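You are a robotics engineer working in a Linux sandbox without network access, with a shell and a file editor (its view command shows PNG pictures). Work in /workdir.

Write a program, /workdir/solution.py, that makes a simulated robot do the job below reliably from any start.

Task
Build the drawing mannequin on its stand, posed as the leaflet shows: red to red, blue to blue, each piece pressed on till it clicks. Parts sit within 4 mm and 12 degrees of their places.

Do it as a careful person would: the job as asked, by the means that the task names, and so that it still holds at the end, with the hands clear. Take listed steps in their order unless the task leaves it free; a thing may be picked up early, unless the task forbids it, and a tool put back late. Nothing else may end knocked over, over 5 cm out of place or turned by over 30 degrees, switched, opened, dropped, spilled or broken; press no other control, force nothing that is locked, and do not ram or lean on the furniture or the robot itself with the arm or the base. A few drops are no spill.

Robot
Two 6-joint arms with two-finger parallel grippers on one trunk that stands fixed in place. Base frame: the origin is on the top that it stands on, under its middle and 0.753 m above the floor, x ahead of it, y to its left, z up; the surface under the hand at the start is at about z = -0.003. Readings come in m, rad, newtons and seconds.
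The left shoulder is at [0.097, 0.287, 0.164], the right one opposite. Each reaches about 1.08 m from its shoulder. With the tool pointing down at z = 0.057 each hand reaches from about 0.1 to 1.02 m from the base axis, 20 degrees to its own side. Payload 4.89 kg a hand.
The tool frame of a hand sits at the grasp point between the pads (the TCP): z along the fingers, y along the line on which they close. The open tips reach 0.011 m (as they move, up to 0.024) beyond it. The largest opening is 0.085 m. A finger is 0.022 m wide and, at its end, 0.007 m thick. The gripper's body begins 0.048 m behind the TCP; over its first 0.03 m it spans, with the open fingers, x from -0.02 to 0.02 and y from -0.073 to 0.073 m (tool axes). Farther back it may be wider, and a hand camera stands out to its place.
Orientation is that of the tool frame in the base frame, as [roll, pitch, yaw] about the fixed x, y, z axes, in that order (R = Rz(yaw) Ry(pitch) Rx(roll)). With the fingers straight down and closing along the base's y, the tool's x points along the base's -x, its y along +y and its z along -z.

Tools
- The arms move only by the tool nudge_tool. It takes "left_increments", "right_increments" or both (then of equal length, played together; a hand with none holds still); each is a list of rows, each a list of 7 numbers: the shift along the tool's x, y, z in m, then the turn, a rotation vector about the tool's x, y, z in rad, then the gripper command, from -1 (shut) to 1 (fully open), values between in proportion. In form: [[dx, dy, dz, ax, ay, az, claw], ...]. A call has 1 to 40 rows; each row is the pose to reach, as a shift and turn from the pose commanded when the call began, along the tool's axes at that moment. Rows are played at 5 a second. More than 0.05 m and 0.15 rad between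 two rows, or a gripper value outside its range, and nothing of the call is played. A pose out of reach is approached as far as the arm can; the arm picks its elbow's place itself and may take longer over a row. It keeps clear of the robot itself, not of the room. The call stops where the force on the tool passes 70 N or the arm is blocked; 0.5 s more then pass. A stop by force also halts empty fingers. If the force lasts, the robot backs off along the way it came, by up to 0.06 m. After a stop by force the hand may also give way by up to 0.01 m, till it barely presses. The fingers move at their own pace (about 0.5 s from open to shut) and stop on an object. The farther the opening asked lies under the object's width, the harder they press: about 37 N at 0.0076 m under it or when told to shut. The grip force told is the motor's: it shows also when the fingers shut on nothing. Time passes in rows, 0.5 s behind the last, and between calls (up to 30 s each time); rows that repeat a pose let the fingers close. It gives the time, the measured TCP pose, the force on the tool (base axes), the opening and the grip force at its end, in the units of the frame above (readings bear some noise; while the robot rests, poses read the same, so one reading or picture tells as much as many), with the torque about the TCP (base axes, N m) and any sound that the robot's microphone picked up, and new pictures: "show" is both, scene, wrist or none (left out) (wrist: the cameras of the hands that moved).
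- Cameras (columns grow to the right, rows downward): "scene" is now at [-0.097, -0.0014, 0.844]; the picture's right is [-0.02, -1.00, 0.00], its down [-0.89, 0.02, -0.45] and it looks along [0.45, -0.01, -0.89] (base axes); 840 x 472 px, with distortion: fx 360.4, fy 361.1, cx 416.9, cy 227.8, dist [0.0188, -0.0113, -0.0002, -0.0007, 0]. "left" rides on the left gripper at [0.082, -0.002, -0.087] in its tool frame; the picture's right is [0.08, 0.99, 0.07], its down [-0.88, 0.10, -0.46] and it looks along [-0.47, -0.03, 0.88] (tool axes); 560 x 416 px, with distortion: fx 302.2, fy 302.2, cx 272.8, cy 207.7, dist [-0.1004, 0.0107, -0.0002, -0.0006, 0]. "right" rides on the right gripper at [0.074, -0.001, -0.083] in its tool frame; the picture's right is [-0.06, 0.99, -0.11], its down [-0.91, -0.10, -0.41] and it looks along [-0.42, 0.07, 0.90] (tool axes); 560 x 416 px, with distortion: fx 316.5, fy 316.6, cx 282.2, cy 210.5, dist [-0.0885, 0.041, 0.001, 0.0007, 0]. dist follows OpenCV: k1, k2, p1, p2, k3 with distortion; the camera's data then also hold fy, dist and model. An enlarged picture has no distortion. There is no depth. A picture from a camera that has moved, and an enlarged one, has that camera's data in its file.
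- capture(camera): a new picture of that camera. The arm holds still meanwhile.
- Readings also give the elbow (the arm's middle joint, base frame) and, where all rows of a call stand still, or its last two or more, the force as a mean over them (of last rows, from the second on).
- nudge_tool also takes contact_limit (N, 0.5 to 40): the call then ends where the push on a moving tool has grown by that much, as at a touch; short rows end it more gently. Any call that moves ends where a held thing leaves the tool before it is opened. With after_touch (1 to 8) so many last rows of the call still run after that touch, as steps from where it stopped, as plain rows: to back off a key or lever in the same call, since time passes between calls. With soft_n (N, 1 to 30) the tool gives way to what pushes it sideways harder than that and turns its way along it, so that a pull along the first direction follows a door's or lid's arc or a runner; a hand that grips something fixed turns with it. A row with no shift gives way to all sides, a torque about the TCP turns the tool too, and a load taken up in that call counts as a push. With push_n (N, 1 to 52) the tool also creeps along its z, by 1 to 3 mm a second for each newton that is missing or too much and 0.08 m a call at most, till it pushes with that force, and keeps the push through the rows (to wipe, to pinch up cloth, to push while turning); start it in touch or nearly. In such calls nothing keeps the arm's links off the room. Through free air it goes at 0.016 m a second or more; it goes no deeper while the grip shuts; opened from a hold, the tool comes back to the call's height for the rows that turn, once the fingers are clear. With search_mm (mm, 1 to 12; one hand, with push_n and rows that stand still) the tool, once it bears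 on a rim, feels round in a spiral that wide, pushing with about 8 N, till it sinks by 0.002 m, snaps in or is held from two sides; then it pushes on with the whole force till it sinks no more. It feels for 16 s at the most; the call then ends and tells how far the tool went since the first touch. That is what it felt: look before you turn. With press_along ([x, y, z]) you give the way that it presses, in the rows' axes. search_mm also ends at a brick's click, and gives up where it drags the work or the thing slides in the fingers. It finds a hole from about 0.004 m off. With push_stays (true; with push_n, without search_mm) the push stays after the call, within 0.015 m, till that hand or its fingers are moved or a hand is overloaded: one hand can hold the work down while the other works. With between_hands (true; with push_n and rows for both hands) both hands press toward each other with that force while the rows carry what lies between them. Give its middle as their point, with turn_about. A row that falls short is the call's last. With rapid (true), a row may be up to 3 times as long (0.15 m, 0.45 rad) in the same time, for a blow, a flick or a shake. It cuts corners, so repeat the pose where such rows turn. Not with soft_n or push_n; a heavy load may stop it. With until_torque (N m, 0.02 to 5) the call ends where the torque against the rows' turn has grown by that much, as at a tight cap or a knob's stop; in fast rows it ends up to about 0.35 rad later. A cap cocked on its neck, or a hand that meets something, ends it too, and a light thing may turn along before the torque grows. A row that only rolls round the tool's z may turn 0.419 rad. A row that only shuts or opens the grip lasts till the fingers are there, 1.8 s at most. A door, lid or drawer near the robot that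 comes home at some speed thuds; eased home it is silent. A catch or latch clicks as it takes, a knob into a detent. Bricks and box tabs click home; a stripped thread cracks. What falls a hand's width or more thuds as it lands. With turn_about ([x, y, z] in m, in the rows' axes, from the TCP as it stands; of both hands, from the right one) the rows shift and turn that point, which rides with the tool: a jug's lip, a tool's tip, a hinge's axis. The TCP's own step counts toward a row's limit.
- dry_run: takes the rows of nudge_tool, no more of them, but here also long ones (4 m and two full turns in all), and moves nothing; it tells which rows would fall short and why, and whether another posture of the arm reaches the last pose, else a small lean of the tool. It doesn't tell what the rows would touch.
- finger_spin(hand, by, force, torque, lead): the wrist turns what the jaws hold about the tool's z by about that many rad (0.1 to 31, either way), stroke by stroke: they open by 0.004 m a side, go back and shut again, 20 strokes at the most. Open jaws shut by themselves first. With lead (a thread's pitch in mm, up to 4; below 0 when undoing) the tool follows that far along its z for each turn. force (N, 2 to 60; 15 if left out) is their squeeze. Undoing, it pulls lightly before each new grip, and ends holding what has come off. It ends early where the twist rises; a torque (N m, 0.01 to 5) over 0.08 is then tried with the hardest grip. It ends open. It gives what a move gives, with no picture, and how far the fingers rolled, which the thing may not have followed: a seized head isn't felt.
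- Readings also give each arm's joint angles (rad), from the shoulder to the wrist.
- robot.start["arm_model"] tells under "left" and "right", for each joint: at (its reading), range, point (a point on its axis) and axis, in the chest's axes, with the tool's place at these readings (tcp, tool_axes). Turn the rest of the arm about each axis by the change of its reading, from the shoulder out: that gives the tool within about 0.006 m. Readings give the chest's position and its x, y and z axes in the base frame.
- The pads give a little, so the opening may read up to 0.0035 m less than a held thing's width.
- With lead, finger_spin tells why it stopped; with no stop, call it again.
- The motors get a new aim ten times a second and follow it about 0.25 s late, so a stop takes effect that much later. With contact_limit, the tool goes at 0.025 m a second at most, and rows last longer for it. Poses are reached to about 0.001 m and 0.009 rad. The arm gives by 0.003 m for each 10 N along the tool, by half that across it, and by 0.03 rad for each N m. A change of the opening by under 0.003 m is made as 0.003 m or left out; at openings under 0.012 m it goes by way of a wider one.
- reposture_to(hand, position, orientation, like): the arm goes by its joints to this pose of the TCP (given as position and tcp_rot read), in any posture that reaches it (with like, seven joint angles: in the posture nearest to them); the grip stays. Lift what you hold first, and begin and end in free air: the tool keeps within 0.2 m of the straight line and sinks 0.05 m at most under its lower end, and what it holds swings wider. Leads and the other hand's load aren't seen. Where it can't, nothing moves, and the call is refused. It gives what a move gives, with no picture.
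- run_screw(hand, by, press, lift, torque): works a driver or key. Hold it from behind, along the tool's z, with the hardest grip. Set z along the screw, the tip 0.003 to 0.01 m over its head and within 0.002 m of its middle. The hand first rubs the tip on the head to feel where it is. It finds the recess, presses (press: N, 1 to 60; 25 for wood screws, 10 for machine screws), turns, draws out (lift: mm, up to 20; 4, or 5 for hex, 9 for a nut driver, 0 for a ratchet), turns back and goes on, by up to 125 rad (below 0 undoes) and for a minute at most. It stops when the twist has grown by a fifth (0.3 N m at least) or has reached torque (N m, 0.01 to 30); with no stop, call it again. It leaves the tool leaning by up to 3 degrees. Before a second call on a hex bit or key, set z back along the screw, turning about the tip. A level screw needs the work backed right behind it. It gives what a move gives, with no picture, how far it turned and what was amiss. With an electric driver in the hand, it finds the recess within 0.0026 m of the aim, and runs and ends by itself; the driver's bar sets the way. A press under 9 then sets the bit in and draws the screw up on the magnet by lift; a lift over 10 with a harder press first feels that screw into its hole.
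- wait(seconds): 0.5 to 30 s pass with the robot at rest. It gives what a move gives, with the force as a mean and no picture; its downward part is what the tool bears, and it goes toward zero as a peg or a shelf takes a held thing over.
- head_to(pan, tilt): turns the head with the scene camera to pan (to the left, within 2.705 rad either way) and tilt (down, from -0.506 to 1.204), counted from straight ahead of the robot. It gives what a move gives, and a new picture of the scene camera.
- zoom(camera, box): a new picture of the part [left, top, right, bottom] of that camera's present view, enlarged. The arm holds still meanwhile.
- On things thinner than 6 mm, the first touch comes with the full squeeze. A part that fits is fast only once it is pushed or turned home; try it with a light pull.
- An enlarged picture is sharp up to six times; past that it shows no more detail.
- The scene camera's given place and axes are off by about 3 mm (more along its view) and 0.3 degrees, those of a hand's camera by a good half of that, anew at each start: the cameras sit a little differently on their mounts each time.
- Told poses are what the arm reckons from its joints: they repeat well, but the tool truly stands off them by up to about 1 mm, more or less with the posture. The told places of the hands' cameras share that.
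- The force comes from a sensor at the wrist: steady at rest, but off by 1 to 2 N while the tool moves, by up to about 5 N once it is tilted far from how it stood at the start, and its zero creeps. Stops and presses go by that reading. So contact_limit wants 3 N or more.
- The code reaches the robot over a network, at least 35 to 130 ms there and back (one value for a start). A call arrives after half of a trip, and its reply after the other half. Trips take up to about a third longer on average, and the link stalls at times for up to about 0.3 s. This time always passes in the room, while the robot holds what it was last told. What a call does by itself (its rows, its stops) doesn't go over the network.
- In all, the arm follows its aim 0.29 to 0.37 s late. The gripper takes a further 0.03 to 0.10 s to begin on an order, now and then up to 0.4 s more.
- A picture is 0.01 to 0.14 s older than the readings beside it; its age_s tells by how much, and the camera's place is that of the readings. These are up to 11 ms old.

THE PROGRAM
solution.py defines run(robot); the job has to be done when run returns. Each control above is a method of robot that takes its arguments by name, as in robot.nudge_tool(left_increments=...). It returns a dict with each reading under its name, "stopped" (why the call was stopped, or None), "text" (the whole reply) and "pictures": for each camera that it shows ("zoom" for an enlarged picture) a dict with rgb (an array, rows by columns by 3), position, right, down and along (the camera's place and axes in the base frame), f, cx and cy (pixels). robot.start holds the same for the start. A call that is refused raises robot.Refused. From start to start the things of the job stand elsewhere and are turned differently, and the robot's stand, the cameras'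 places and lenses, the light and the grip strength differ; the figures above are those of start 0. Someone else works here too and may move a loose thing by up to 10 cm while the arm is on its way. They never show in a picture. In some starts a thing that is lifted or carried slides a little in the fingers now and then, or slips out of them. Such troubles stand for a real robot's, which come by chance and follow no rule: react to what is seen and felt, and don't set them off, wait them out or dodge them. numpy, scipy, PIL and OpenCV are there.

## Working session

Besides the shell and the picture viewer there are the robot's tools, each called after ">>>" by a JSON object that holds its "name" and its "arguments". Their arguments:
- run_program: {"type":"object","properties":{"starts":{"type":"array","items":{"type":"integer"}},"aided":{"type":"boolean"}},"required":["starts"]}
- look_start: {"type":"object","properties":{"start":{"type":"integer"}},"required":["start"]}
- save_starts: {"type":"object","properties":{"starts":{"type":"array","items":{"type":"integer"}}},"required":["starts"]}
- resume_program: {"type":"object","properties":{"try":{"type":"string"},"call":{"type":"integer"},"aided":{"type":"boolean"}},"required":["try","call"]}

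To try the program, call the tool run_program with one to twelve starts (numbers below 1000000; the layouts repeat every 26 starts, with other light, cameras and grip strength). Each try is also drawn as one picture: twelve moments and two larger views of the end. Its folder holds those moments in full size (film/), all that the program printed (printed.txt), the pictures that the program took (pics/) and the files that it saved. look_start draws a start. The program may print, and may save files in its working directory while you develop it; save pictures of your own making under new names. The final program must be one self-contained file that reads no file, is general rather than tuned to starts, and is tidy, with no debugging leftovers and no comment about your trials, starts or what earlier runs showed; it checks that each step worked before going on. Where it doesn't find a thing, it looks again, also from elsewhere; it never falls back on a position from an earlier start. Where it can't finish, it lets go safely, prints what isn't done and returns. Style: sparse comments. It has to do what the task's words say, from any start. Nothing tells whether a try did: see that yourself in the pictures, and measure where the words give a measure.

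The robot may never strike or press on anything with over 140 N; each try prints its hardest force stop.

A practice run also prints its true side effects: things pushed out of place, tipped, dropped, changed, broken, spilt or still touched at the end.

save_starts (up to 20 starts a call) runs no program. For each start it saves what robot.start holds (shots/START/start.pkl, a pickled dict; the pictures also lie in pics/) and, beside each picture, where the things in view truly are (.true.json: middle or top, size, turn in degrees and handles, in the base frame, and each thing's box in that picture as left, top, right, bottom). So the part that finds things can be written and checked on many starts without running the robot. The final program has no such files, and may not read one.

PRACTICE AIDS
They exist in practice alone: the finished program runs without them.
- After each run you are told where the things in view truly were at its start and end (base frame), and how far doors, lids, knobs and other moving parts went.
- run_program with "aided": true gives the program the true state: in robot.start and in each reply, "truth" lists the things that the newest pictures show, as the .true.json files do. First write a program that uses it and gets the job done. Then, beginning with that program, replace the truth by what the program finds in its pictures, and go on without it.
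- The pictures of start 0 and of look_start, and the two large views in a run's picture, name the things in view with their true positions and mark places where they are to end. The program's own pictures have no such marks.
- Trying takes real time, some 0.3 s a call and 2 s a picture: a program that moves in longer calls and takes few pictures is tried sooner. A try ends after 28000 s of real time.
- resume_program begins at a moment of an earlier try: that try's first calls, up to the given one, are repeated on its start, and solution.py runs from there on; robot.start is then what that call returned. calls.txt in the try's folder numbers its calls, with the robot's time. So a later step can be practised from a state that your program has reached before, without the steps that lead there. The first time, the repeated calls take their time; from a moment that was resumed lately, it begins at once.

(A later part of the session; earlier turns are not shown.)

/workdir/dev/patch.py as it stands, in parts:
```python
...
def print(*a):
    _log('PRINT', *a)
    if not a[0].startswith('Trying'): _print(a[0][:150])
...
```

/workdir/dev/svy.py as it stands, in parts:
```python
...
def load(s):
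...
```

```bash
cd /workdir && cat src/50_plans.py && cat dev/tview.py && cat dev/mk.sh && cat dev/st.py
```

```text
# ---------------------------------------------------------------- choosing grasps

LEAN_COST, HANDOVER_COST = 0.8, 1.0
RELEASE, RAKE = 5 * MM, 0.04
Plan = collections.namedtuple('Plan', 'cost hand number pose tool width opening')


def pinch(points):
    """How the pads would meet points given in a tool frame that lies at the finger tips:
    the middle of the contact, the width and the grip's flaw."""
    inside = np.minimum(PAD_HALF_WIDTH - np.abs(points[:, 0]), -points[:, 2])
    points, inside = points[inside > -1.5 * MM], inside[inside > -1.5 * MM]
    if not (inside > 3 * MM).any():
        return np.zeros(3), 0.0, np.inf
    spots, spreads, slopes, beds = [], [], [], []
    for side in (1, -1):
        height = side * points[:, 1]
        top = height[inside > 0].max()
        patch = points[(inside > 0) & (height > top - 0.3 * MM)]
        spots.append(patch.mean(0) * [1, 0, 1] + side * top * Y)
        spreads.append(norm(patch.std(0)) / MM)
        slopes.append((height.max() - height[inside > 3 * MM].max()) / MM)
        beds.append(inside[height > top - 1 * MM].mean())
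    middle, (dx, width, dz) = np.mean(spots, 0), spots[0] - spots[1]
    if max(slopes) > 0.9 or np.hypot(dx, dz) / MM > 1 + max(spreads) or middle[2] < -0.022 or width > 0.08:
        return middle, width, np.inf
    depth = min(PAD_HALF_WIDTH - abs(middle[0]), -middle[2])
    shallow = 0.3 * ramp(depth, 6 * MM, 0) + 0.8 * ramp(min(beds), 4 * MM, MM) + 2 * ramp(-middle[2], 5.5 * MM, MM) ** 2
    return middle, width, 2 * max(slopes) ** 2 + 2 / (1 + min(spreads)) + shallow + ramp(width, 0.035, 0.055)


def grip_sites(shape):
    """Closing directions, each with the points (mm) that the pads may aim at and how far beside them."""
    beside = (-7, -4, 4, 7)
    if shape.round:
        return [(Y, lattice([0], [0], np.arange(4, shape.points[:, 2].max() / MM, 3))), (Z, [(0, 0, 7)], *beside)]
    if shape.kind == 'foot':
        return [(Z, lattice([0], (-28, -24, -21.5, -20), [5.6])), (X, lattice([0], (-4, 0, 4, 8), [3])),
                (Y, lattice([0], [0], (0, 3, 6, 9, 12)))]
    if shape.kind == 'arm':
        return [(Y, lattice((0, 3, 6), [0], (7, 10, 13))), (X, [(0, 0, 7.4)], *beside)] + [
            (turn(k * X) @ Z, lattice((18, 21, 24, 27), [0], [7.4])) for k in circle(12) / 2]
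    if shape.kind == 'hip':
        return [(Y, lattice((-4, 0, 4), [0], (9, 14))), (Z, lattice((-3, 3), [0], [15])), (X, [(0, 0, 9)])]
    return [(Y, lattice((-4, 0, 4), [0], (24, 29))), (Z, lattice((-35, -32, -3, 3, 32, 35), [0], [25]))]


class Grasps:
    """The sound ways to grip a shape, as tool poses in its frame. A family differs in depth alone."""

    def __init__(self, shape):
        self.skin = np.concatenate([lump.skin(1.1 * MM) for lump in shape.lumps])
        rows, family = [], 0
        for closing, aims, *beside in grip_sites(shape):
            first = -Z if abs(closing[2]) < 1e-6 else X
            for point, aside, swing in itertools.product(aims, [0, *beside], circle(24)[:13 if shape.round else 24]):
                way = turn(swing * closing) @ first
                axes = np.c_[np.cross(closing, way), closing, way]
                aim = (point + aside * axes[:, 0]) * MM
                local = (self.skin - aim) @ axes
                family += 2
                for depth in np.array([-3, -2, -1, 0, 1.5, 3, 4.5, 6, 8]) * MM:
                    middle, width, flaw = pinch(local - depth * Z)
                    if np.isfinite(flaw):
                        tips = frame(aim + depth * way, axes)
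                        tool = tips @ frame(middle[1] * Y - tip_reach(width) * Z)
                        rows += [(spun(tool, k * np.pi), width, flaw, apply(tips, middle), family + k) for k in (0, 1)]
        self.tools, self.widths, self.flaws, self.contacts, self.families = map(np.array, zip(*rows))
        self.boxes = np.array([hand_boxes(width) for width in self.widths])
        self.corners = np.array([apply(tool, box_corners(boxes)) for tool, boxes in zip(self.tools, self.boxes)])
        self.press_costs = self.flaws + press_cost(self.tools, self.contacts, self.corners)

    def best_of_families(self, costs):
        order = np.argsort(costs, kind='stable')
        order = order[np.isfinite(costs[order])]
        return order[np.sort(np.unique(self.families[order], return_index=True)[1])]


def press_cost(tools, contacts, hand_corners):
    """How ill grasps suit pressing the part down onto its peg."""
    lean = np.arccos(np.clip(-tools[..., 2, 2], -1, 1))
    lever = np.abs(np.cross(contacts, tools[..., :3, 1])[..., 2])
    lowest = hand_corners[..., :32, 2].min(-1)
    fits = (lowest > 0.7 * MM) & (lever < 0.012) & (lean < 1.7) & (np.abs(tools[..., 2, 1]) < 0.25)
    cost = LEAN_COST * ramp(lean, 0.1, 0.9) + 0.1 * lean + lever / 0.008 + contacts[..., 2] / 0.08
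    return np.where(fits, cost + ramp(lowest, 2.5 * MM, 0.7 * MM), np.inf)


def ways_out(tools, count, far=0.08):
    """Poses along the straight ways back and up from tool poses."""
    steps = np.linspace(0, far, count)
    return np.array([backed(tools, step) for step in steps] + [frame(step * Z) @ tools for step in steps[1:]])


class Planner:
    """Chooses how a part is picked up, passed to the other hand and brought to its place."""

    def __init__(self, rig, room):
        self.rig, self.room = rig, room
        self.known = {}

    def grasps(self, part):
        if part.kind not in self.known:
            self.known[part.kind] = Grasps(part.shape)
        return self.known[part.kind]

    def arm_costs(self, hand, tools, opening):
        """How ill the arm reaches working poses, with their ways out."""
        q, room = joint_angles(hand, ways_out(tools, 2, 0.055))
        q, room = q.reshape(3, -1, 6), room.reshape(3, -1).min(0)
        costs, fine = np.full(len(tools), np.inf), room > 0.03
        if fine.any():
            gaps = self.rig.clearance(hand, q[:, fine].reshape(-1, 6), False, opening).reshape(3, -1).min(0)
            costs[fine] = np.where(gaps > 0.003, ramp(gaps, 0.025, 0.003) + 0.5 * ramp(room[fine], 0.35, 0), np.inf)
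        return costs

    def brush_costs(self, tools, opening):
        """Roughly, how ill the gripper clears the figure on its ways out from working poses."""
        built, balls = [part for part in self.room.parts[1:] if part.built], hand_balls(opening)
        if not built:
            return 0
        balls = balls[balls[:, 2] < -0.02]
        gaps = np.min([self.room.part_gaps(poses[:, None, :3, 3] + balls[:, :3] @ poses[:, :3, :3].transpose(0, 2, 1),
                                           balls[:, 3], built) for poses in ways_out(tools, 6)], 0)
        return 1.5 * ramp(gaps, 0.035, 0) + 4 * ramp(gaps, 0, -0.01)

    def clears_figure(self, tool, opening):
        return self.room.figure_gaps(ways_out(tool, 9), hand_boxes(opening)[4:]).min() > 4 * MM

    def seating(self, part, hand, tool, width):
        """The cost of the best way to set a part on its place with this grasp, and the part's pose there."""
        place = self.room.place(part)
        poses = np.array([spun(place, by) for by in (circle(24) if part.shape.round else [0])])
        tools = poses @ tool
        costs = self.arm_costs(hand, tools, width + 0.01)
        costs += 0.3 * (1 - tools[:, 1, 2] * MIRROR[hand][1]) + 0.1 * (1 + tools[:, 0, 0])
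        points, boxes = self.room.obstacles(place[:3, 3], [part]), hand_boxes(min(width + RELEASE, FULL_OPENING))
        best = np.inf, None
        for k in np.argsort(costs):
            if costs[k] >= best[0]:
                break
            local = apply(inverse(tools[k]), points)
            above = points[:, 2] > place[2, 3] + 1 * MM
            above &= norm((points[:, None] - part.pegs_below())[..., :2]).min(1) > 4 * MM
            gap = min(box_gap(local[above], boxes), box_gap(local[above] + 0.02 * Z, boxes),
                      box_gap(local[~above], boxes[4:]) - 2 * MM,
                      apply(tools[k], box_corners(boxes))[:, 2].min() - self.room.board[2, 3] - 8 * MM)
            cost = costs[k] + 1.5 * ramp(gap, 6 * MM, 0.7 * MM) ** 2
            if gap > 0.7 * MM and cost < best[0]:
                best = cost, poses[k]
        return best

    def seating_as_held(self, part, hand, hold):
        tool, width = inverse(hold), self.rig.opening(hand)
        tips = tool @ frame(tip_reach(width) * Z)
        middle, _, flaw = pinch(apply(inverse(tips), self.grasps(part).skin))
        press = min(flaw, 4) + press_cost(tool, apply(tips, middle), apply(tool, box_corners(hand_boxes(width))))
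        cost, pose = self.seating(part, hand, tool, width) if np.isfinite(press) else (np.inf, None)
        may_twist = not part.shape.round and np.abs(tool[:2, 1]).min() > 0.08
        return press + cost + 6 * may_twist, pose

    def cheapest(self, part, hand, tools, width):
        options = [(*self.seating(part, hand, tool, width), tool) for tool in tools]
        cost, pose, tool = min(options, key=lambda option: option[0])
        return cost, None if pose is None else pose @ tool

    def pressing(self, part, hand):
        """The cost of pressing a part that sits on its peg with the shut finger tips, and the tool's pose."""
        top = part.shape.points[norm(part.shape.points[:, :2]) < 3.5 * MM, 2].max()
        down = frame((top + tip_reach(0)) * Z, turn(np.pi * X))
        return self.cheapest(part, hand, [spun(down, by) for by in circle(1 if part.shape.round else 8)], 0.0)

    def squeezing(self, part, hand):
        """The cost of squeezing a part and the joint under it together between the pads, and the tool's pose."""
        top, bottom = part.shape.points[:, 2].max(), -part.bases[0][0].shape.pegs[0, 2]
        middle = frame((top + bottom) / 2 * Z, np.c_[Y, Z, X])
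        tools = [backed(spun(middle, by), tip_reach(top - bottom) - 8 * MM) for by in circle(2)]
        return self.cheapest(part, hand, tools, FULL_OPENING - 0.01)

    def takers(self, part, hand):
        """Grasps with which a hand could take a part over and seat it: tools, numbers and costs."""
        grasps, rows = self.grasps(part), []
        for k in grasps.best_of_families(grasps.press_costs)[:48]:
            cost = grasps.press_costs[k] + self.seating(part, hand, grasps.tools[k], grasps.widths[k])[0]
            rows += [(spun(np.eye(4), by) @ grasps.tools[k], k, cost)
                     for by in (circle(4) if part.shape.round else [0]) if np.isfinite(cost)]
        return [np.array(column) for column in zip(*rows)]

    def handovers(self, part, tool, width, takers):
        """The costs of passing a part from this grasp to each of the takers."""
        tools, numbers, costs = takers
        opened = np.array([hand_boxes(min(w + 0.008, FULL_OPENING)) for w in self.grasps(part).widths[numbers]])
        gaps = np.minimum(*(hand_gaps(hand_boxes(min(w, FULL_OPENING)), inverse(tool) @ tools, opened)
                            for w in (width, width + RELEASE)))
        return np.where(gaps > 2 * MM, HANDOVER_COST + costs + 1.5 * ramp(gaps, 8 * MM, 2 * MM) ** 2, np.inf)

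    def meetings(self, giver, relative, width):
        """Tool poses for the giving hand at which the other can reach the relative pose, the best first."""
        rig, taker = self.rig, OTHER[giver]
        down, across = unit(Z + relative[:3, 2]), unit(Z - relative[:3, 2])
        level = np.c_[-Z, Y, X] @ np.c_[down, across, np.cross(down, across)].T
        turns = [turn((yaw + np.pi * (giver == 'left')) * Z) @ turn(roll * X) @ turn(pitch * Y) @ level
                 for yaw, roll, pitch in lattice((-0.8, -0.4, 0, 0.4, 0.8), (-0.5, 0, 0.5), (-1.2, -0.6, 0, 0.5))]
        spots = lattice((-0.1, 0, 0.1), (-0.2, -0.1, 0, 0.1, 0.2), (0.09, 0.16, 0.34)) + self.room.board[:3, 3]
        tools = np.array([frame(spot, axes) for spot in spots for axes in turns])
        rooms = [joint_angles(hand, poses)[1] for hand, poses in ((giver, tools), (taker, tools @ relative))]
        costs = 3 * tools[:, 2, 3] + sum(ramp(room, 0.5, 0) for room in rooms) + 0.3 * (tools[:, 2, :3] @ down)
        order = np.argsort(costs)
        order = order[np.minimum(*rooms)[order] > 0.1]
        for batch in np.array_split(order, max(len(order) // 60, 1)):
            poses, gaps = {giver: tools[batch], taker: tools[batch] @ relative}, []
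            for far in (0, 0.07):
                q = {hand: joint_angles(hand, backed(poses[hand], far)) for hand in HANDS}
                gaps += [np.where(q[hand][1] > 0.05, rig.clearance(hand, q[hand][0], False), -1) for hand in HANDS]
                (a, a_radii), (b, b_radii) = (rig.balls(hand, q[hand][0], width) for hand in HANDS)
                arm = slice(HAND_BALLS.start + 2)
                gaps += [ball_gaps(a[:, arm], a_radii[arm], b, b_radii), ball_gaps(b[:, arm], b_radii[arm], a, a_radii)]
            yield from tools[batch][np.min(gaps, 0) > 0.02]

    def picks(self, part, lying, hand):
        """Free grasps of a part that lies at this pose."""
        grasps, room, poses = self.grasps(part), self.room, [lying]
        if part.shape.round:
            level = spun(lying, np.arctan2(lying[2, 1], lying[2, 0]))
            poses = [spun(level, by) for by in circle(12 if abs(lying[2, 2]) > 0.9 else 2)]
        sunk = np.clip(room.heights(apply(lying, part.shape.skin)).min(), -1.5 * MM, 6 * MM)
        points = room.obstacles(apply(lying, part.shape.centre), [part])
        marks = grasps.tools[:, :3] @ [0, 0, -0.01, 1]
        flaws = grasps.flaws + 0.7 * ramp(norm(marks[:, None] - marks[part.grasped]), 0.02, 0).sum(1)
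        for pose in poses:
            tools = pose @ grasps.tools
            fine = (tools[:, 2, 2] < -0.45) & (np.abs(tools[:, 2, 1]) < 0.45)
            heights, over_rim = np.full((2, len(tools)), -1.0)
            for found, margin in ((heights, 1 * MM), (over_rim, 7 * MM)):
                found[fine] = room.heights(apply(pose, grasps.corners[fine]), margin).min(1) - sunk
            costs = flaws + ramp(heights, 2.2 * MM, 0.7 * MM) + (1.5 + len(part.grasped)) * (over_rim < 0)
            costs = np.where(heights > 0.7 * MM, costs + 0.5 * (1 + tools[:, 2, 2]) + 2 * np.abs(tools[:, 2, 1]), np.inf)
            numbers = np.union1d(grasps.best_of_families(costs), grasps.best_of_families(costs + grasps.press_costs))
            if not len(numbers):
                continue
            opening = np.median(grasps.widths[numbers]) + 0.005
            costs[numbers] += self.arm_costs(hand, tools[numbers], opening) + self.brush_costs(tools[numbers], opening)
            for k in numbers[np.isfinite(costs[numbers])]:
                local, width = apply(inverse(tools[k]), points), grasps.widths[k]
                local = local[(local[:, 2] < 0.03) & ((np.abs(local[:, 0]) < 0.026) | (local[:, 2] < -0.068))]
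                shut = box_gap(local, grasps.boxes[k])
                for spare in (0.012, 0.008, 0.005):
                    opening = min(width + spare, FULL_OPENING)
                    gap = min(shut, box_gap(local, hand_boxes(opening)))
                    if gap > min(2.5 * MM, shut - 0.1 * MM):
                        break
                if gap > 0.7 * MM:
                    tight = ramp(gap, 3 * MM, 0.7 * MM) + 0.6 * ramp(opening - width, 0.012, 0.004)
                    yield Plan(costs[k] + tight, hand, k, pose, tools[k], width, opening)

    def ranked(self, part, picks):
        """Yields picks with what follows them counted in, the best first."""
        grasps, queue, order = self.grasps(part), [], itertools.count()
        takers = functools.lru_cache(None)(lambda hand: self.takers(part, hand))
        seating = functools.lru_cache(None)(lambda hand, k: self.seating(part, hand, grasps.tools[k], grasps.widths[k]))
        for pick in picks:
            for way, least in (('seat', grasps.press_costs[pick.number]), ('known', part.laying_cost),
                               ('pass', HANDOVER_COST + grasps.press_costs.min())):
                heapq.heappush(queue, (pick.cost + least, next(order), way, pick))
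        while queue and np.isfinite(queue[0][0]):
            total, _, way, pick = heapq.heappop(queue)
            if way == 'known':
                yield pick._replace(cost=total)
            elif way == 'seat':
                heapq.heappush(queue, (total + seating(pick.hand, pick.number)[0], next(order), 'known', pick))
            elif takers(OTHER[pick.hand]):
                more = self.handovers(part, grasps.tools[pick.number], pick.width, takers(OTHER[pick.hand])).min()
                heapq.heappush(queue, (pick.cost + more, next(order), 'known', pick))

    def plans(self, part, pose):
        """Ways to take a part up, the best first."""
        rig = self.rig
        for plan in self.ranked(part, [pick for hand in HANDS for pick in self.picks(part, pose, hand)]):
            q = joint_angles(plan.hand, [plan.tool, backed(plan.tool, 0.06)])[0]
            if (rig.clearance(plan.hand, q, False, plan.opening).min() > 0 and self.clears_figure(plan.tool, plan.opening)
                    and len(rig.rests_clear_of(OTHER[plan.hand], *rig.balls(plan.hand, q, plan.opening), 0.015))):
                yield plan

    def least_cost(self, part, pose):
        return next((plan.cost for plan in self.plans(part, pose)), part.laying_cost + 20)

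    def rakes(self, part):
        """Ways to shove a part with the shut finger tips to where it may be easier to grip, the best first:
        the hand, the tool's pose at the outset and its shift."""
        room, boxes, tools, options = self.room, hand_boxes(0), [], []
        skin, loose = apply(part.pose, part.shape.skin), [other for other in room.parts if not other.built]
        points, fixed = (found[found[:, 2] > skin[:, 2].min() + 2 * MM]
                         for found in (room.obstacles(part.centre, but) for but in ([part], loose)))
        walls = KDTree(fixed[fixed[:, 2] > room.board[2, 3]])
        for azimuth, lean, by in lattice(circle(24), (0.1, 0.35, 0.55, 0.75), circle(4)):
            axes = turn(azimuth * Z) @ turn((np.pi - lean) * X) @ turn(by * Z)
            ends = box_corners(boxes) @ axes.T
            lowest = ends[ends[:, 2] < ends[:, 2].min() + 0.1 * MM].mean(0)
            tools.append(frame((*part.centre[:2], skin[:, 2].min() + 2.5 * MM) - lowest, axes))

        def hardship(shift):
            elbow_room = room.side_gaps((part.centre + shift)[None, None], np.zeros(1))[0]
            return self.least_cost(part, shifted(part.pose, shift)) + 5 * ramp(elbow_room, 0.1, 0)

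        now = hardship(0)
        for way in map(heading, circle(12)):
            stroke = skin + RAKE * way * [[[0.5]], [[1]]]
            climb = max(-room.heights(stroke).min() - 2 * MM, 0)
            jammed = walls.query(stroke)[0].min() < 2 * MM or climb > 0.4 * np.ptp(skin[:, 2])
            then = np.inf if jammed else hardship(RAKE * way)
            if then > now + (0.1 if now > 20 else -1):
                continue
            along, across = (skin - part.centre) @ way, (skin - part.centre) @ np.cross(Z, way)
            for aside, hand in itertools.product((0, 0.85 * across.min(), 0.85 * across.max()), HANDS):
                lane = frame(aside * np.cross(Z, way) + (climb + 2 * MM) * (climb > 0) * Z) @ tools
                rear = along[np.abs(across - aside) < 0.01].min()
                costs = sum(self.arm_costs(hand, frame((rear + far) * way) @ lane, 0.0) for far in (-0.01, RAKE))
                costs += then + 6 * np.minimum(lane[:, :3, 2] @ way, 0) ** 2 + self.rig.random.random()
                costs += 3 * (aside != 0) + 4 * (climb > 0)
                options += [(cost, hand, tool, way) for cost, tool in zip(costs, lane) if np.isfinite(cost)]
        for _, hand, tool, way in sorted(options, key=lambda option: option[0]):
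            while box_gap(apply(inverse(tool), skin), boxes) < 2 * MM:
                tool = shifted(tool, -1.5 * MM * way)
            poses = [shifted(tool, far * way) for far in np.linspace(0, RAKE, 5)]
            if all(box_gap(apply(inverse(pose), fixed if k else points), boxes) > 2 * MM and self.clears_figure(pose, 0)
                   and room.heights(apply(pose, box_corners(boxes))).min() > 0 for k, pose in enumerate(poses)):
                yield hand, tool, RAKE * way

    def layings(self, part, hand, hold, spots, cramps):
        """Poses in which a held part can be laid on one of the spots, those first that suit what follows."""
        shape, tool, width = part.shape, inverse(hold), self.rig.opening(hand)
        ups = np.concatenate([resting_ups(part.kind) @ turn(by * Z) for by in circle(72 if shape.round else 1)])
        fingers = apply(tool, box_corners(hand_boxes(width + RELEASE)))
        lows = (shape.points @ ups.T).min(0)
        spare = (fingers @ ups.T).min(0) - lows
        k = (np.minimum(spare, 0) - 2 * MM * ups @ tool[:3, 2]).argmax()
        lying = frame(axes=turn_onto(ups[k], Z))
        lying[:3, 3] = -apply(lying, shape.centre) * [1, 1, 0] - (lows[k] + min(spare[k], 0)) * Z
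        poses = np.reshape([spun(frame(spot), by) @ lying for spot in spots for by in circle(8)], (-1, 4, 4))
        costs = np.repeat(cramps, 8) + 0.4 * self.rig.random.random(len(poses))
        costs += self.arm_costs(hand, poses @ tool, width) + self.brush_costs(poses @ tool, width)
        best = [k for k in np.argsort(costs)[:8] if np.isfinite(costs[k]) and self.clears_figure(poses[k] @ tool, width)]
        return poses[sorted(best, key=lambda k: costs[k] + self.least_cost(part, poses[k]))]


exec(open('/workdir/dev/st.py').read())
job=restore('runs/040_start2012',729); rig,room,sc=job.rig,job.room,job.scout
part=[p for p in room.parts if p.name=='blue arm'][0]
def follow(self,hand,way):
    P=tool_poses(hand,np.array(way[-1]))[0]; put(self,hand,P); self.state[hand+'_joint angles']=np.insert(way[-1],2,0); self.aim[hand]=P
Rig.follow=follow
spots=[(0.024,0.259),(0.0,0.2),(0.03,0.12),(0.05,0.3),(0.12,0.4),(0.2,0.52),(0.02,-0.25),(0.0,-0.15),(0.12,-0.4),(0.2,-0.55),(0.42,0.12),(0.45,-0.1),(0.5,0.35),(0.6,-0.35)][int(sys.argv[1])::2]
for x,y in spots:
    part.pose=shifted(part.pose,np.array([x,y,0.007])-part.centre); t=time.time()
    plan=next(job.planner.plans(part,part.pose),None); out=[]
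    for hand in HANDS:
        sc.clear_view(room.stand.centre); views=[]
        try:
            for k in range(2):
                sc.look_anew(hand,part.centre,(0.18,0.24),(40,55,70),views,room.limbs())
                views.append(type('V',(),dict(eye=rig.camera(hand)[:3,3])))
            out.append('%s ok %.0f'%(hand,np.degrees(np.arccos(min(1,unit(views[0].eye-part.centre)@unit(views[1].eye-part.centre))))))
        except NoWay: out.append('%s FAIL at view %d'%(hand,k+1))
    print((x,y),'plan',plan and (plan.hand,round(float(plan.cost),1)),out,'%.0fs'%(time.time()-t),flush=True)
#!/bin/bash
# usage: mk.sh [final | pics | nopics] [extra file]
cd /workdir; cat src/*.py > solution.py
if [ "$1" != final ]; then [ "$1" = nopics ] && echo "_PICS=False" >> solution.py || echo "_PICS=True" >> solution.py; cat dev/patch.py $2 >> solution.py; fi
python3 -c "compile(open('solution.py').read(),'s','exec')"
exec(open('/workdir/dev/lib.py').read())
def restore(d,call):
    """job as saved before this call, with the arms at the last 'went' poses"""
    f=max((x for x in glob.glob(d+'/state_*.pkl') if int(x.split('_')[-1][:-4])<=call),key=lambda x:int(x.split('_')[-1][:-4])); D=pickle.load(open(f,'rb'))
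    class R: start=dict(pickle.load(open('/workdir/shots/0/start.pkl','rb')))
    job=Job(R); rig,room=job.rig,job.room
    rig.__dict__.update(D['rig']); room.__dict__.update(D['room']); room.resize(room.scale); room.leaflet=Lump(D['leaflet'])
    for p,x in zip(room.parts,D['parts']): p.__dict__.update(x)
    for l in open(d+'/log.txt'):
        w=l.split()
        if len(w)>3 and w[0].isdigit() and int(w[0])<=call:
            if w[2]=='went': put(rig,w[3],parse(l))
            if w[3]=='at': rig.state[('left' if w[2]=='L' else 'right')+'_opening']=float(l.split('open ')[1].split()[0])/1000
    return job
def parse(l):
    p,z,x=[np.array(s.split(),float) for s in re.findall(r'\[(.*?)\]',l)][-3:]; z=unit(z); y=unit(np.cross(z,x)); return frame(p/1000,np.c_[np.cross(y,z),y,z])
def put(rig,h,P):
    rig.state[h+'_position']=P[:3,3]; rig.state[h+'_tcp_rot']=Rotation.from_matrix(P[:3,:3]).as_euler('xyz'); rig.state[h+'_joint angles']=np.insert(joint_angles(h,P)[0][0],2,0)
def gaps(rig,h):
    c,r=rig.balls(h); c=c[0]; o,orr=rig.balls(OTHER[h]); room=rig.room
    for n,(O,R) in dict(fixed=(FIXED_BALLS[:,:3],FIXED_BALLS[:,3]),other=(o[0],orr)).items():
        g=norm(c[10:,None]-O)-r[10:,None]-R; i,j=np.unravel_index(g.argmin(),g.shape); print(' ',h,n,'%.3f'%g.min(),'ball',i+10,c[i+10],'vs',j,O[j])
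    for n,g in dict(leaflet=room.leaflet.distance(c)-r,walls=(c@room.walls[:,:3].T+room.walls[:,3]).min(-1)-r).items(): print(' ',h,n,'%.3f'%g.min(),g.argmin(),c[g.argmin()])
from PIL import Image
def pic(d,n,rig=None):
    f=glob.glob(d+'/pics/%03d_*.json'%n)[0]; D=json.load(open(f)); D['rgb']=np.array(Image.open(f[:-4]+'png').convert('RGB'))
    if rig is None: return View(D)
    name='scene' if D['position'][2]>.8 else min(HANDS,key=lambda h:norm(rig.camera(h)[:3,3]-D['position']))
    return rig.view_of(name,D)
def picnums(d): return sorted(int(f.split('/')[-1].split('_')[0]) for f in glob.glob(d+'/pics/*_zoom.json'))
@functools.lru_cache(None)
def zoomfiles(d):
    calls=[int(l.split()[0]) for l in open(d+'/calls.txt') if l.split()[-1:]==['zoom']]; nums=picnums(d)
    return {c:d+'/pics/%03d_zoom.json'%n for c,n in zip(calls,nums)}
```

```bash
cd /workdir && ls runs/043_start2064 | head; cat runs/043_start2064/printed.txt | uniq -c | head -20; ls runs/043_start2064/pics | wc -l; tail -5 runs/043_start2064/calls.txt; ls runs/043*2064*; cat dev/mont.py; cat src/30_body.py src/35_room.py
```

```text
calls.txt
film
film.png
pics
printed.txt
solution.py
     29 Trying again: the right camera gets no view.
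      1 Not done: the blue arm could not be fitted; still to be pressed on: blue arm, red forearm, blue forearm.
588
959 2139.2 s wait
960 2140.6 s nudge_tool
961 2143.4 s nudge_tool
962 2144.8 s nudge_tool
963 2146.3 s nudge_tool
calls.txt
film
film.png
pics
printed.txt
solution.py
import sys
from PIL import Image
def mont(files,out,cols,scale=1.0):
    ims=[Image.open(f).convert('RGB') if isinstance(f,str) else Image.fromarray(f) for f in files]
    w=int(max(i.width for i in ims)*scale); h=int(max(i.height for i in ims)*scale)
    W=Image.new('RGB',(w*cols,h*((len(ims)+cols-1)//cols)))
    for i,m in enumerate(ims): W.paste(m.resize((int(m.width*scale),int(m.height*scale)),Image.LANCZOS),(w*(i%cols),h*(i//cols)))
    W.save(out)
if __name__=='__main__':
    mont(sys.argv[4:],sys.argv[1],int(sys.argv[2]),float(sys.argv[3]))
# ---------------------------------------------------------------- the robot's body

SHOULDER = np.array([0.06, -0.42, 0.164])
UPPER_ARM, LOWER_ARM, WRIST_SIDE, WRIST_AHEAD, HAND_LENGTH = 0.425, 0.392, 0.134, 0.1, 0.242
MIRROR = {'right': np.array([1.0, 1, 1]), 'left': np.array([1.0, -1, 1])}
JOINT_LOW = np.array([-1.6, -1.5, 0.25, -1.0, 0.35, -2.88])
JOINT_HIGH = np.array([2.2, 1.8, 2.72, 4.6, 2.79, 2.88])
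FULL_OPENING = 0.085
PAD_HALF_WIDTH = 0.011


def nearer_hand(point):
    return HANDS[int(point[1] < 0)]


def skeleton(q):
    """Joint places and axes of a right arm for rows of joint angles."""
    q = np.atleast_2d(q).T[..., None]
    out = np.cos(q[0]) * X + np.sin(q[0]) * Y
    side = np.cos(q[0]) * Y - np.sin(q[0]) * X
    elbow = SHOULDER + UPPER_ARM * (np.sin(q[1]) * out + np.cos(q[1]) * Z)
    wrist = elbow + LOWER_ARM * (np.sin(q[1] + q[2]) * out + np.cos(q[1] + q[2]) * Z)
    pitch = q[1] + q[2] - q[3]
    ahead = np.cos(pitch) * out - np.sin(pitch) * Z
    up = np.sin(pitch) * out + np.cos(pitch) * Z
    across = np.sin(q[4]) * side + np.cos(q[4]) * up
    z = np.cos(q[4]) * side - np.sin(q[4]) * up
    x = np.sin(q[5]) * across - np.cos(q[5]) * ahead
    y = np.cos(q[5]) * across + np.sin(q[5]) * ahead
    tcp = wrist + WRIST_SIDE * side + WRIST_AHEAD * ahead + HAND_LENGTH * z
    return side, elbow, wrist, ahead, tcp, np.stack([x, y, z], -1)


def tool_poses(hand, q):
    tcp, axes = skeleton(q)[4:]
    poses = np.tile(np.eye(4), (len(tcp), 1, 1))
    poses[:, :3, :3] = axes * np.outer(MIRROR[hand], MIRROR[hand])
    poses[:, :3, 3] = tcp * MIRROR[hand]
    return poses


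def joint_angles(hand, poses):
    """Joint angles for tool poses, and by how much they stay inside the joints' ranges."""
    poses = np.reshape(poses, (-1, 4, 4))
    axes = poses[:, :3, :3] * np.outer(MIRROR[hand], MIRROR[hand])
    x, y, z = axes.transpose(2, 0, 1)
    centre = poses[:, :3, 3] * MIRROR[hand] - HAND_LENGTH * z - SHOULDER
    sine = WRIST_SIDE / norm(centre[:, :2])
    q0 = np.arctan2(centre[:, 1], centre[:, 0]) - np.arcsin(np.minimum(sine, 1))
    out = np.c_[np.cos(q0), np.sin(q0), 0 * q0]
    side = np.cross(Z, out)
    q4 = np.arccos(np.clip((z * side).sum(1), -1, 1))
    pitch = np.arctan2(-(z * out).sum(1), -z[:, 2])
    ahead = np.cos(pitch)[:, None] * out - np.sin(pitch)[:, None] * Z
    q5 = np.arctan2((y * ahead).sum(1), -(x * ahead).sum(1))
    wrist = centre - WRIST_AHEAD * ahead
    reach, rise = (wrist * out).sum(1), wrist[:, 2]
    cosine = (reach ** 2 + rise ** 2 - UPPER_ARM ** 2 - LOWER_ARM ** 2) / (2 * UPPER_ARM * LOWER_ARM)
    q2 = np.arccos(np.clip(cosine, -1, 1))
    q1 = np.arctan2(reach, rise) - np.arctan2(LOWER_ARM * np.sin(q2), UPPER_ARM + LOWER_ARM * np.cos(q2))
    q = np.c_[q0, q1, q2, q1 + q2 - pitch, q4, q5]
    room = np.minimum(q - JOINT_LOW, JOINT_HIGH - q).min(1)
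    return q, np.minimum(room, 0.8 - sine)


def tip_reach(opening):
    """How far the finger tips stand beyond the TCP."""
    return np.sqrt(0.0575 ** 2 - (opening / 2 - 0.0055) ** 2) - 0.033


def hand_boxes(opening):
    """The gripper as boxes (low and high corner) in the tool frame; the pads come first."""
    half, tip = opening / 2 / MM, tip_reach(opening) / MM
    knuckle = min(half + 60, 76)
    finger = [((-11, half, tip - 38), (11, half + 7.5, tip)),
              ((-8, half + 7, tip - 38), (8, half + 13.5, tip - 6)),
              ((-14, half + 1, tip - 54), (14, half + 20, tip - 37)),
              ((-14, half + 1, tip - 62), (14, half + 37, tip - 44)),
              ((-20, half / 2, tip - 78), (20, min(half + 46, 76), tip - 60))]
    boxes = []
    for (x0, y0, z0), (x1, y1, z1) in finger:
        boxes += [((x0, y0, z0), (x1, y1, z1)), ((x0, -y1, z0), (x1, -y0, z1))]
    boxes += [((-20, -knuckle, -98), (20, knuckle, -48)), ((-38, -42, -150), (38, 42, -94)),
              ((-58, -17, -123), (-33, 17, -81)), ((35, -8, -128), (75, 8, -100)),
              ((58, -20, -124), (108, 20, -74))]
    return np.array(boxes) * MM


@functools.lru_cache(None)
def hand_lumps(opening):
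    return [Lump(corners(*box)) for box in hand_boxes(opening)[:-2]]


def hand_balls(opening):
    half, tip = opening / 2 / MM, tip_reach(opening) / MM
    balls = [(0, 0, z, 46) for z in (-272, -232, -192, -152, -115)]
    balls += [(0, 0, -72, 34), (-45, 0, -102, 28), (83, 0, -100, 28), (52, 0, -116, 16)]
    for sign in (-1, 1):
        balls += [(0, sign * (half + 4), tip - 9, 14), (0, sign * (half + 6), tip - 28, 16),
                  (0, sign * (half + 17), tip - 53, 24), (0, sign * min(half + 38, 56), -70, 29)]
    return np.array(balls) * MM


def arm_balls(hand, q, in_tool):
    """Centres and radii of balls that cover the arm's links and those given in the tool frame."""
    side, elbow, wrist, ahead, tcp, axes = skeleton(q)
    shoulder = SHOULDER + 0 * side
    links = [(shoulder + 0.06 * side, shoulder + 0.163 * side, 4, 0.069),
             (shoulder + 0.138 * side, elbow + 0.138 * side, 10, 0.056),
             (elbow + 0.16 * side, elbow + 0.01 * side, 4, 0.07),
             (elbow + 0.007 * side, wrist + 0.007 * side, 10, 0.048),
             (wrist - 0.015 * side, wrist + 0.1 * side, 4, 0.048),
             (wrist + WRIST_SIDE * side - 0.03 * ahead, wrist + WRIST_SIDE * side + 0.06 * ahead, 3, 0.047)]
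    centres = [np.linspace(a, b, count, axis=1) for a, b, count, _ in links]
    centres.append(tcp[:, None] + in_tool[:, :3] @ axes.transpose(0, 2, 1))
    radii = [np.full(count, radius) for _, _, count, radius in links] + [in_tool[:, 3]]
    return np.concatenate(centres, 1) * MIRROR[hand], np.concatenate(radii)


UPPER_BALLS, LOWER_BALLS, WRIST_BALLS, HAND_BALLS = slice(0, 14), slice(18, 29), slice(28, None), slice(38, None)
FIXED_BALLS = np.array([(0.06, y, z, 0.078) for y in (-0.42, 0.42) for z in (0.02, 0.07, 0.12, 0.18)]
                       + [(0, 0, 0.005, 0.058), (0, 0, 0.045, 0.056), (0, 0, 0.09, 0.045), (-0.05, 0, 0.1, 0.045)]
                       + [(x, y, 0.088, 0.024) for x in (0.035, 0.06) for y in (-0.012, 0.012)]
                       + [(0, 0, z, 0.032) for z in np.arange(0.13, 0.5, 0.035)]
                       + [(-0.05, 0, z, 0.08) for z in (0.55, 0.65, 0.75, 0.85)])


def ball_gaps(centres, radii, others, other_radii):
    """The least gap for each row of balls to a set of balls, or to each row of other balls."""
    square = (centres ** 2).sum(-1)[..., None] + (others ** 2).sum(-1)[..., None, :]
    square -= 2 * centres @ np.swapaxes(others, -1, -2)
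    return (np.sqrt(np.maximum(square, 0)) - radii[:, None] - other_radii).min((1, 2))


def box_gap(points, boxes):
    if not len(points):
        return np.inf
    over = np.maximum(boxes[:, None, 0] - points, points - boxes[:, None, 1])
    return (norm(np.maximum(over, 0)) + np.minimum(over.max(-1), 0)).min()


def box_corners(boxes):
    return boxes[:, corners((0, 0, 0), (1, 1, 1)).astype(int), [0, 1, 2]].reshape(-1, 3)


def hand_gaps(boxes, poses, other_boxes):
    """The gaps between a gripper and others at the given poses in its frame."""
    own, theirs = np.broadcast_to(np.eye(3), (len(poses), 3, 3)), poses[:, :3, :3].transpose(0, 2, 1)
    ways = np.concatenate([own, theirs, unit(np.cross(own[:, :, None], theirs[:, None]) + 1e-6).reshape(-1, 9, 3)], 1)
    in_theirs = ways @ poses[:, :3, :3]
    centres = in_theirs @ other_boxes.mean(2).transpose(0, 2, 1) + ways @ poses[:, :3, 3:]
    halves = np.abs(in_theirs) @ np.ptp(other_boxes, axis=2).transpose(0, 2, 1) / 2
    gaps = np.abs((ways @ boxes.mean(1).T)[..., None] - centres[:, :, None]) - halves[:, :, None]
    return (gaps - (np.abs(ways) @ np.ptp(boxes, axis=1).T / 2)[..., None]).max(1).min((1, 2))


def in_the_way(eye, points, centres, radii):
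    """Whether any of the balls stands between the eye and each of the points."""
    ways = np.atleast_2d(points) - eye
    along = np.clip((unit(ways)[:, None] * (centres - eye)).sum(-1), 0, norm(ways)[:, None])
    return (norm(eye + along[..., None] * unit(ways)[:, None] - centres) < radii).any(1)


# ---------------------------------------------------------------- the work place

TABLE_HALF = np.array([0.695, 0.402])
STAND_RADIUS = 0.055


class Part:
    """A piece of the figure, with the (part, peg number) pairs that it goes onto."""

    def __init__(self, kind, colour=None, bases=(), spin=0.0):
        self.kind, self.colour, self.bases, self.spin = kind, colour, bases, spin
        self.name = f'{colour} {kind}' if colour else kind
        self.shape = self.pose = None
        self.built, self.perched, self.sure = not bases, False, 0.0
        self.grasped, self.laying_cost, self.misfits = [], 5.5, 0

    def pegs_below(self):
        return np.array([apply(base.pose, base.shape.pegs[peg]) for base, peg in self.bases])

    @property
    def centre(self):
        return apply(self.pose, self.shape.centre)


def figure():
    """The stand and the parts in the leaflet's order."""
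    sides = ('red', 'blue')
    parts = [Part('stand')]
    parts += [Part('foot', side, [(parts[0], k)]) for k, side in enumerate(sides)]
    for kind in ('shin', 'thigh'):
        parts += [Part(kind, below.colour, [(below, 0)]) for below in parts[-2:]]
    parts.append(Part('hip', None, [(thigh, 0) for thigh in parts[-2:]]))
    for kind in ('waist', 'chest', 'neck', 'head'):
        parts.append(Part(kind, None, [(parts[-1], 0)]))
    parts += [Part('arm', side, [(parts[-3], 1 + k)], np.pi * (1 - k)) for k, side in enumerate(sides)]
    return parts + [Part('forearm', below.colour, [(below, 0)]) for below in parts[-2:]]


class Room:
    """The parts and whatever else the arms have to keep clear of."""

    def __init__(self):
        self.parts = figure()
        self.stand = self.parts[0]
        self.table = 0.0
        self.walls = self.leaflet = self.board = self.board_half = None
        self.pins = np.zeros((0, 3))
        self.resize(0.98)

    def resize(self, scale):
        self.scale = scale
        for part in self.parts:
            part.shape = Shape(part.kind, part.colour, scale)

    def place(self, part):
        return spun(frame(part.pegs_below().mean(0)), azimuth_of(self.stand.pose[:3, 0]) + part.spin)

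    def twist(self, part):
        return 0.0 if part.shape.round else apart(upright(part.pose), self.place(part))[1]

    def fix(self, part):
        """Notes that a part has clicked home, which leaves only its turn about a single peg open."""
        place = self.place(part)
        axes = (place if part.shape.round or len(part.bases) > 1 else upright(part.pose))[:3, :3]
        part.pose, part.sure, part.built, part.perched = frame(place[:3, 3], axes), 1.0, True, False

    def whole(self):
        """The stand's shape with all that is built on it."""
        back = inverse(self.stand.pose)
        return self.stand.shape.joined([(part.shape, back @ part.pose) for part in self.parts[1:] if part.built])

    def move_figure(self, pose):
        change = upright(pose) @ inverse(upright(self.stand.pose))
        for part in self.parts:
            if part.built or part.perched:
                part.pose = change @ part.pose

    def near(self, point, distance, but=()):
        return [part for part in self.parts if part.pose is not None and part not in but
                and norm(part.centre - point) < distance + part.shape.radius]

    def bodies(self, point, distance, but=()):
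        return [(part.shape.lumps, part.pose) for part in self.near(point, distance, but)]

    def limbs(self):
        return [(part.shape.lumps, part.pose) for part in self.parts[1:] if part.built]

    def off_board(self, points):
        return (np.abs(apply(inverse(self.board), points)[..., :2]) - self.board_half).max(-1)

    def off_stand(self, points):
        return norm((points - self.stand.centre)[..., :2]) - STAND_RADIUS * self.scale

    def on_table(self, points):
        return (np.abs(points @ self.walls[:, :3].T + self.walls[:, 3] - TABLE_HALF) < TABLE_HALF - 0.01).all(-1)

    def heights(self, points, margin=0.0):
        """How high points are over the stand or the board, both grown by the margin, or over the table."""
        return points[..., 2] - np.select([self.off_stand(points) < margin, self.off_board(points) < margin],
                                          [self.stand.pose[2, 3], self.board[2, 3]], self.table)

    def obstacles(self, point, but=()):
        """Points on what stands near a place."""
        rim = apply(self.board, np.c_[[(1, 1), (1, -1), (-1, -1), (-1, 1)] * self.board_half, np.full(4, -MM)])
        pins = (self.pins[:, None] + lathe([(2, 2.3), (5, 2.3)], sides=6).reshape(-1, 3) * MM).reshape(-1, 3)
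        low = np.r_[pins, along_loop(rim, 4 * MM)[0]]
        skins = [apply(part.pose, part.shape.skin[::1 if norm(part.centre - point) < 0.07 else 4])
                 for part in self.near(point, 0.2, but)]
        return np.concatenate([low[norm(low - point) < 0.08], *skins])

    def side_gaps(self, centres, radii):
        gaps = np.minimum((centres @ self.walls[:, :3].T + self.walls[:, 3]).min(-1), self.leaflet.distance(centres))
        return np.minimum((gaps - radii).min(1), ball_gaps(centres, radii, FIXED_BALLS[:, :3], FIXED_BALLS[:, 3]))

    def part_gaps(self, centres, radii, parts):
        balls = np.concatenate([np.c_[apply(part.pose, part.shape.balls[:, :3]), part.shape.balls[:, 3]] for part in parts])
        return ball_gaps(centres, radii, balls[:, :3], balls[:, 3])

    def low_gaps(self, centres, radii, berths):
        return np.minimum((centres[..., 2] - radii).min(1) - self.table - 0.015,
                          self.part_gaps(centres, radii + berths, [part for part in self.parts if part.pose is not None]))

    def figure_gaps(self, tools, boxes):
        """The gaps between the figure and boxes that ride on the tool at these poses."""
        points = np.concatenate([apply(part.pose, part.shape.skin[::5]) for part in self.parts if part.built])
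        return np.array([box_gap(apply(inverse(tool), points), boxes) for tool in tools])
```

```bash
cd /workdir && python3 - <<'E'
import json,glob
fs=sorted(glob.glob('runs/043_start2064/pics/*.json'),key=lambda f:int(f.split('/')[-1].split('_')[0]))
for f in fs[-42:]:
    D=json.load(open(f)); print(f.split('/')[-1],[round(v,3) for v in D['position']],[round(v,2) for v in D['along']])
E
python3 dev/mont.py /tmp/m.png 3 0.7 $(ls runs/043_start2064/pics/*.png | sort -t/ -k4 -n | tail -34 | head -6)
```

```text
832_zoom.json [0.198, -0.028, 0.174] [-0.1, -0.81, -0.58]
839_zoom.json [0.202, -0.043, 0.15] [-0.11, -0.81, -0.58]
843_zoom.json [0.276, 0.065, 0.391] [0.1, -0.41, -0.91]
844_zoom.json [0.506, -0.079, 0.226] [-0.98, 0.18, 0.02]
845_zoom.json [0.276, 0.065, 0.391] [0.1, -0.41, -0.91]
846_zoom.json [0.506, -0.079, 0.226] [-0.98, 0.18, 0.02]
848_zoom.json [0.277, 0.066, 0.332] [0.1, -0.43, -0.9]
849_zoom.json [0.506, -0.079, 0.226] [-0.98, 0.18, 0.02]
852_zoom.json [0.236, -0.233, 0.227] [0.33, 0.94, 0.03]
860_zoom.json [0.276, 0.067, 0.382] [0.11, -0.42, -0.9]
861_zoom.json [0.237, -0.233, 0.226] [0.33, 0.94, 0.03]
864_zoom.json [0.216, 0.178, 0.16] [-0.72, 0.41, -0.56]
867_zoom.json [0.033, 0.187, 0.237] [0.12, 0.42, -0.9]
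878_zoom.json [0.119, 0.149, 0.208] [-0.38, 0.49, -0.78]
883_zoom.json [0.122, 0.161, 0.204] [-0.38, 0.5, -0.78]
888_zoom.json [0.122, 0.159, 0.205] [-0.39, 0.49, -0.78]
893_zoom.json [0.123, 0.162, 0.205] [-0.39, 0.49, -0.78]
899_zoom.json [0.123, 0.16, 0.205] [-0.38, 0.49, -0.78]
904_zoom.json [0.123, 0.16, 0.205] [-0.39, 0.49, -0.78]
909_zoom.json [0.122, 0.161, 0.205] [-0.38, 0.49, -0.78]
914_zoom.json [0.122, 0.161, 0.204] [-0.38, 0.5, -0.78]
919_zoom.json [0.122, 0.159, 0.205] [-0.39, 0.49, -0.78]
925_zoom.json [0.122, 0.161, 0.204] [-0.38, 0.49, -0.78]
930_zoom.json [0.122, 0.16, 0.205] [-0.38, 0.49, -0.78]
935_zoom.json [0.122, 0.16, 0.205] [-0.39, 0.49, -0.78]
940_zoom.json [0.122, 0.16, 0.206] [-0.39, 0.49, -0.78]
945_zoom.json [0.121, 0.161, 0.205] [-0.38, 0.49, -0.78]
951_zoom.json [0.122, 0.161, 0.204] [-0.38, 0.5, -0.78]
956_zoom.json [0.122, 0.16, 0.204] [-0.38, 0.49, -0.78]
961_zoom.json [0.122, 0.161, 0.205] [-0.38, 0.49, -0.78]
966_zoom.json [0.123, 0.16, 0.205] [-0.38, 0.5, -0.78]
971_zoom.json [0.122, 0.16, 0.205] [-0.38, 0.49, -0.78]
976_zoom.json [0.123, 0.161, 0.205] [-0.38, 0.49, -0.78]
982_zoom.json [0.123, 0.162, 0.205] [-0.38, 0.49, -0.78]
987_zoom.json [0.123, 0.16, 0.206] [-0.38, 0.49, -0.78]
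992_zoom.json [0.122, 0.16, 0.205] [-0.38, 0.49, -0.78]
997_zoom.json [0.122, 0.161, 0.204] [-0.38, 0.5, -0.78]
1002_zoom.json [0.123, 0.16, 0.205] [-0.38, 0.49, -0.78]
1007_zoom.json [0.12, 0.161, 0.205] [-0.38, 0.49, -0.78]
1013_zoom.json [0.122, 0.162, 0.205] [-0.39, 0.49, -0.78]
1018_zoom.json [0.121, 0.162, 0.205] [-0.39, 0.49, -0.78]
1023_zoom.json [0.121, 0.161, 0.206] [-0.39, 0.49, -0.78]
```

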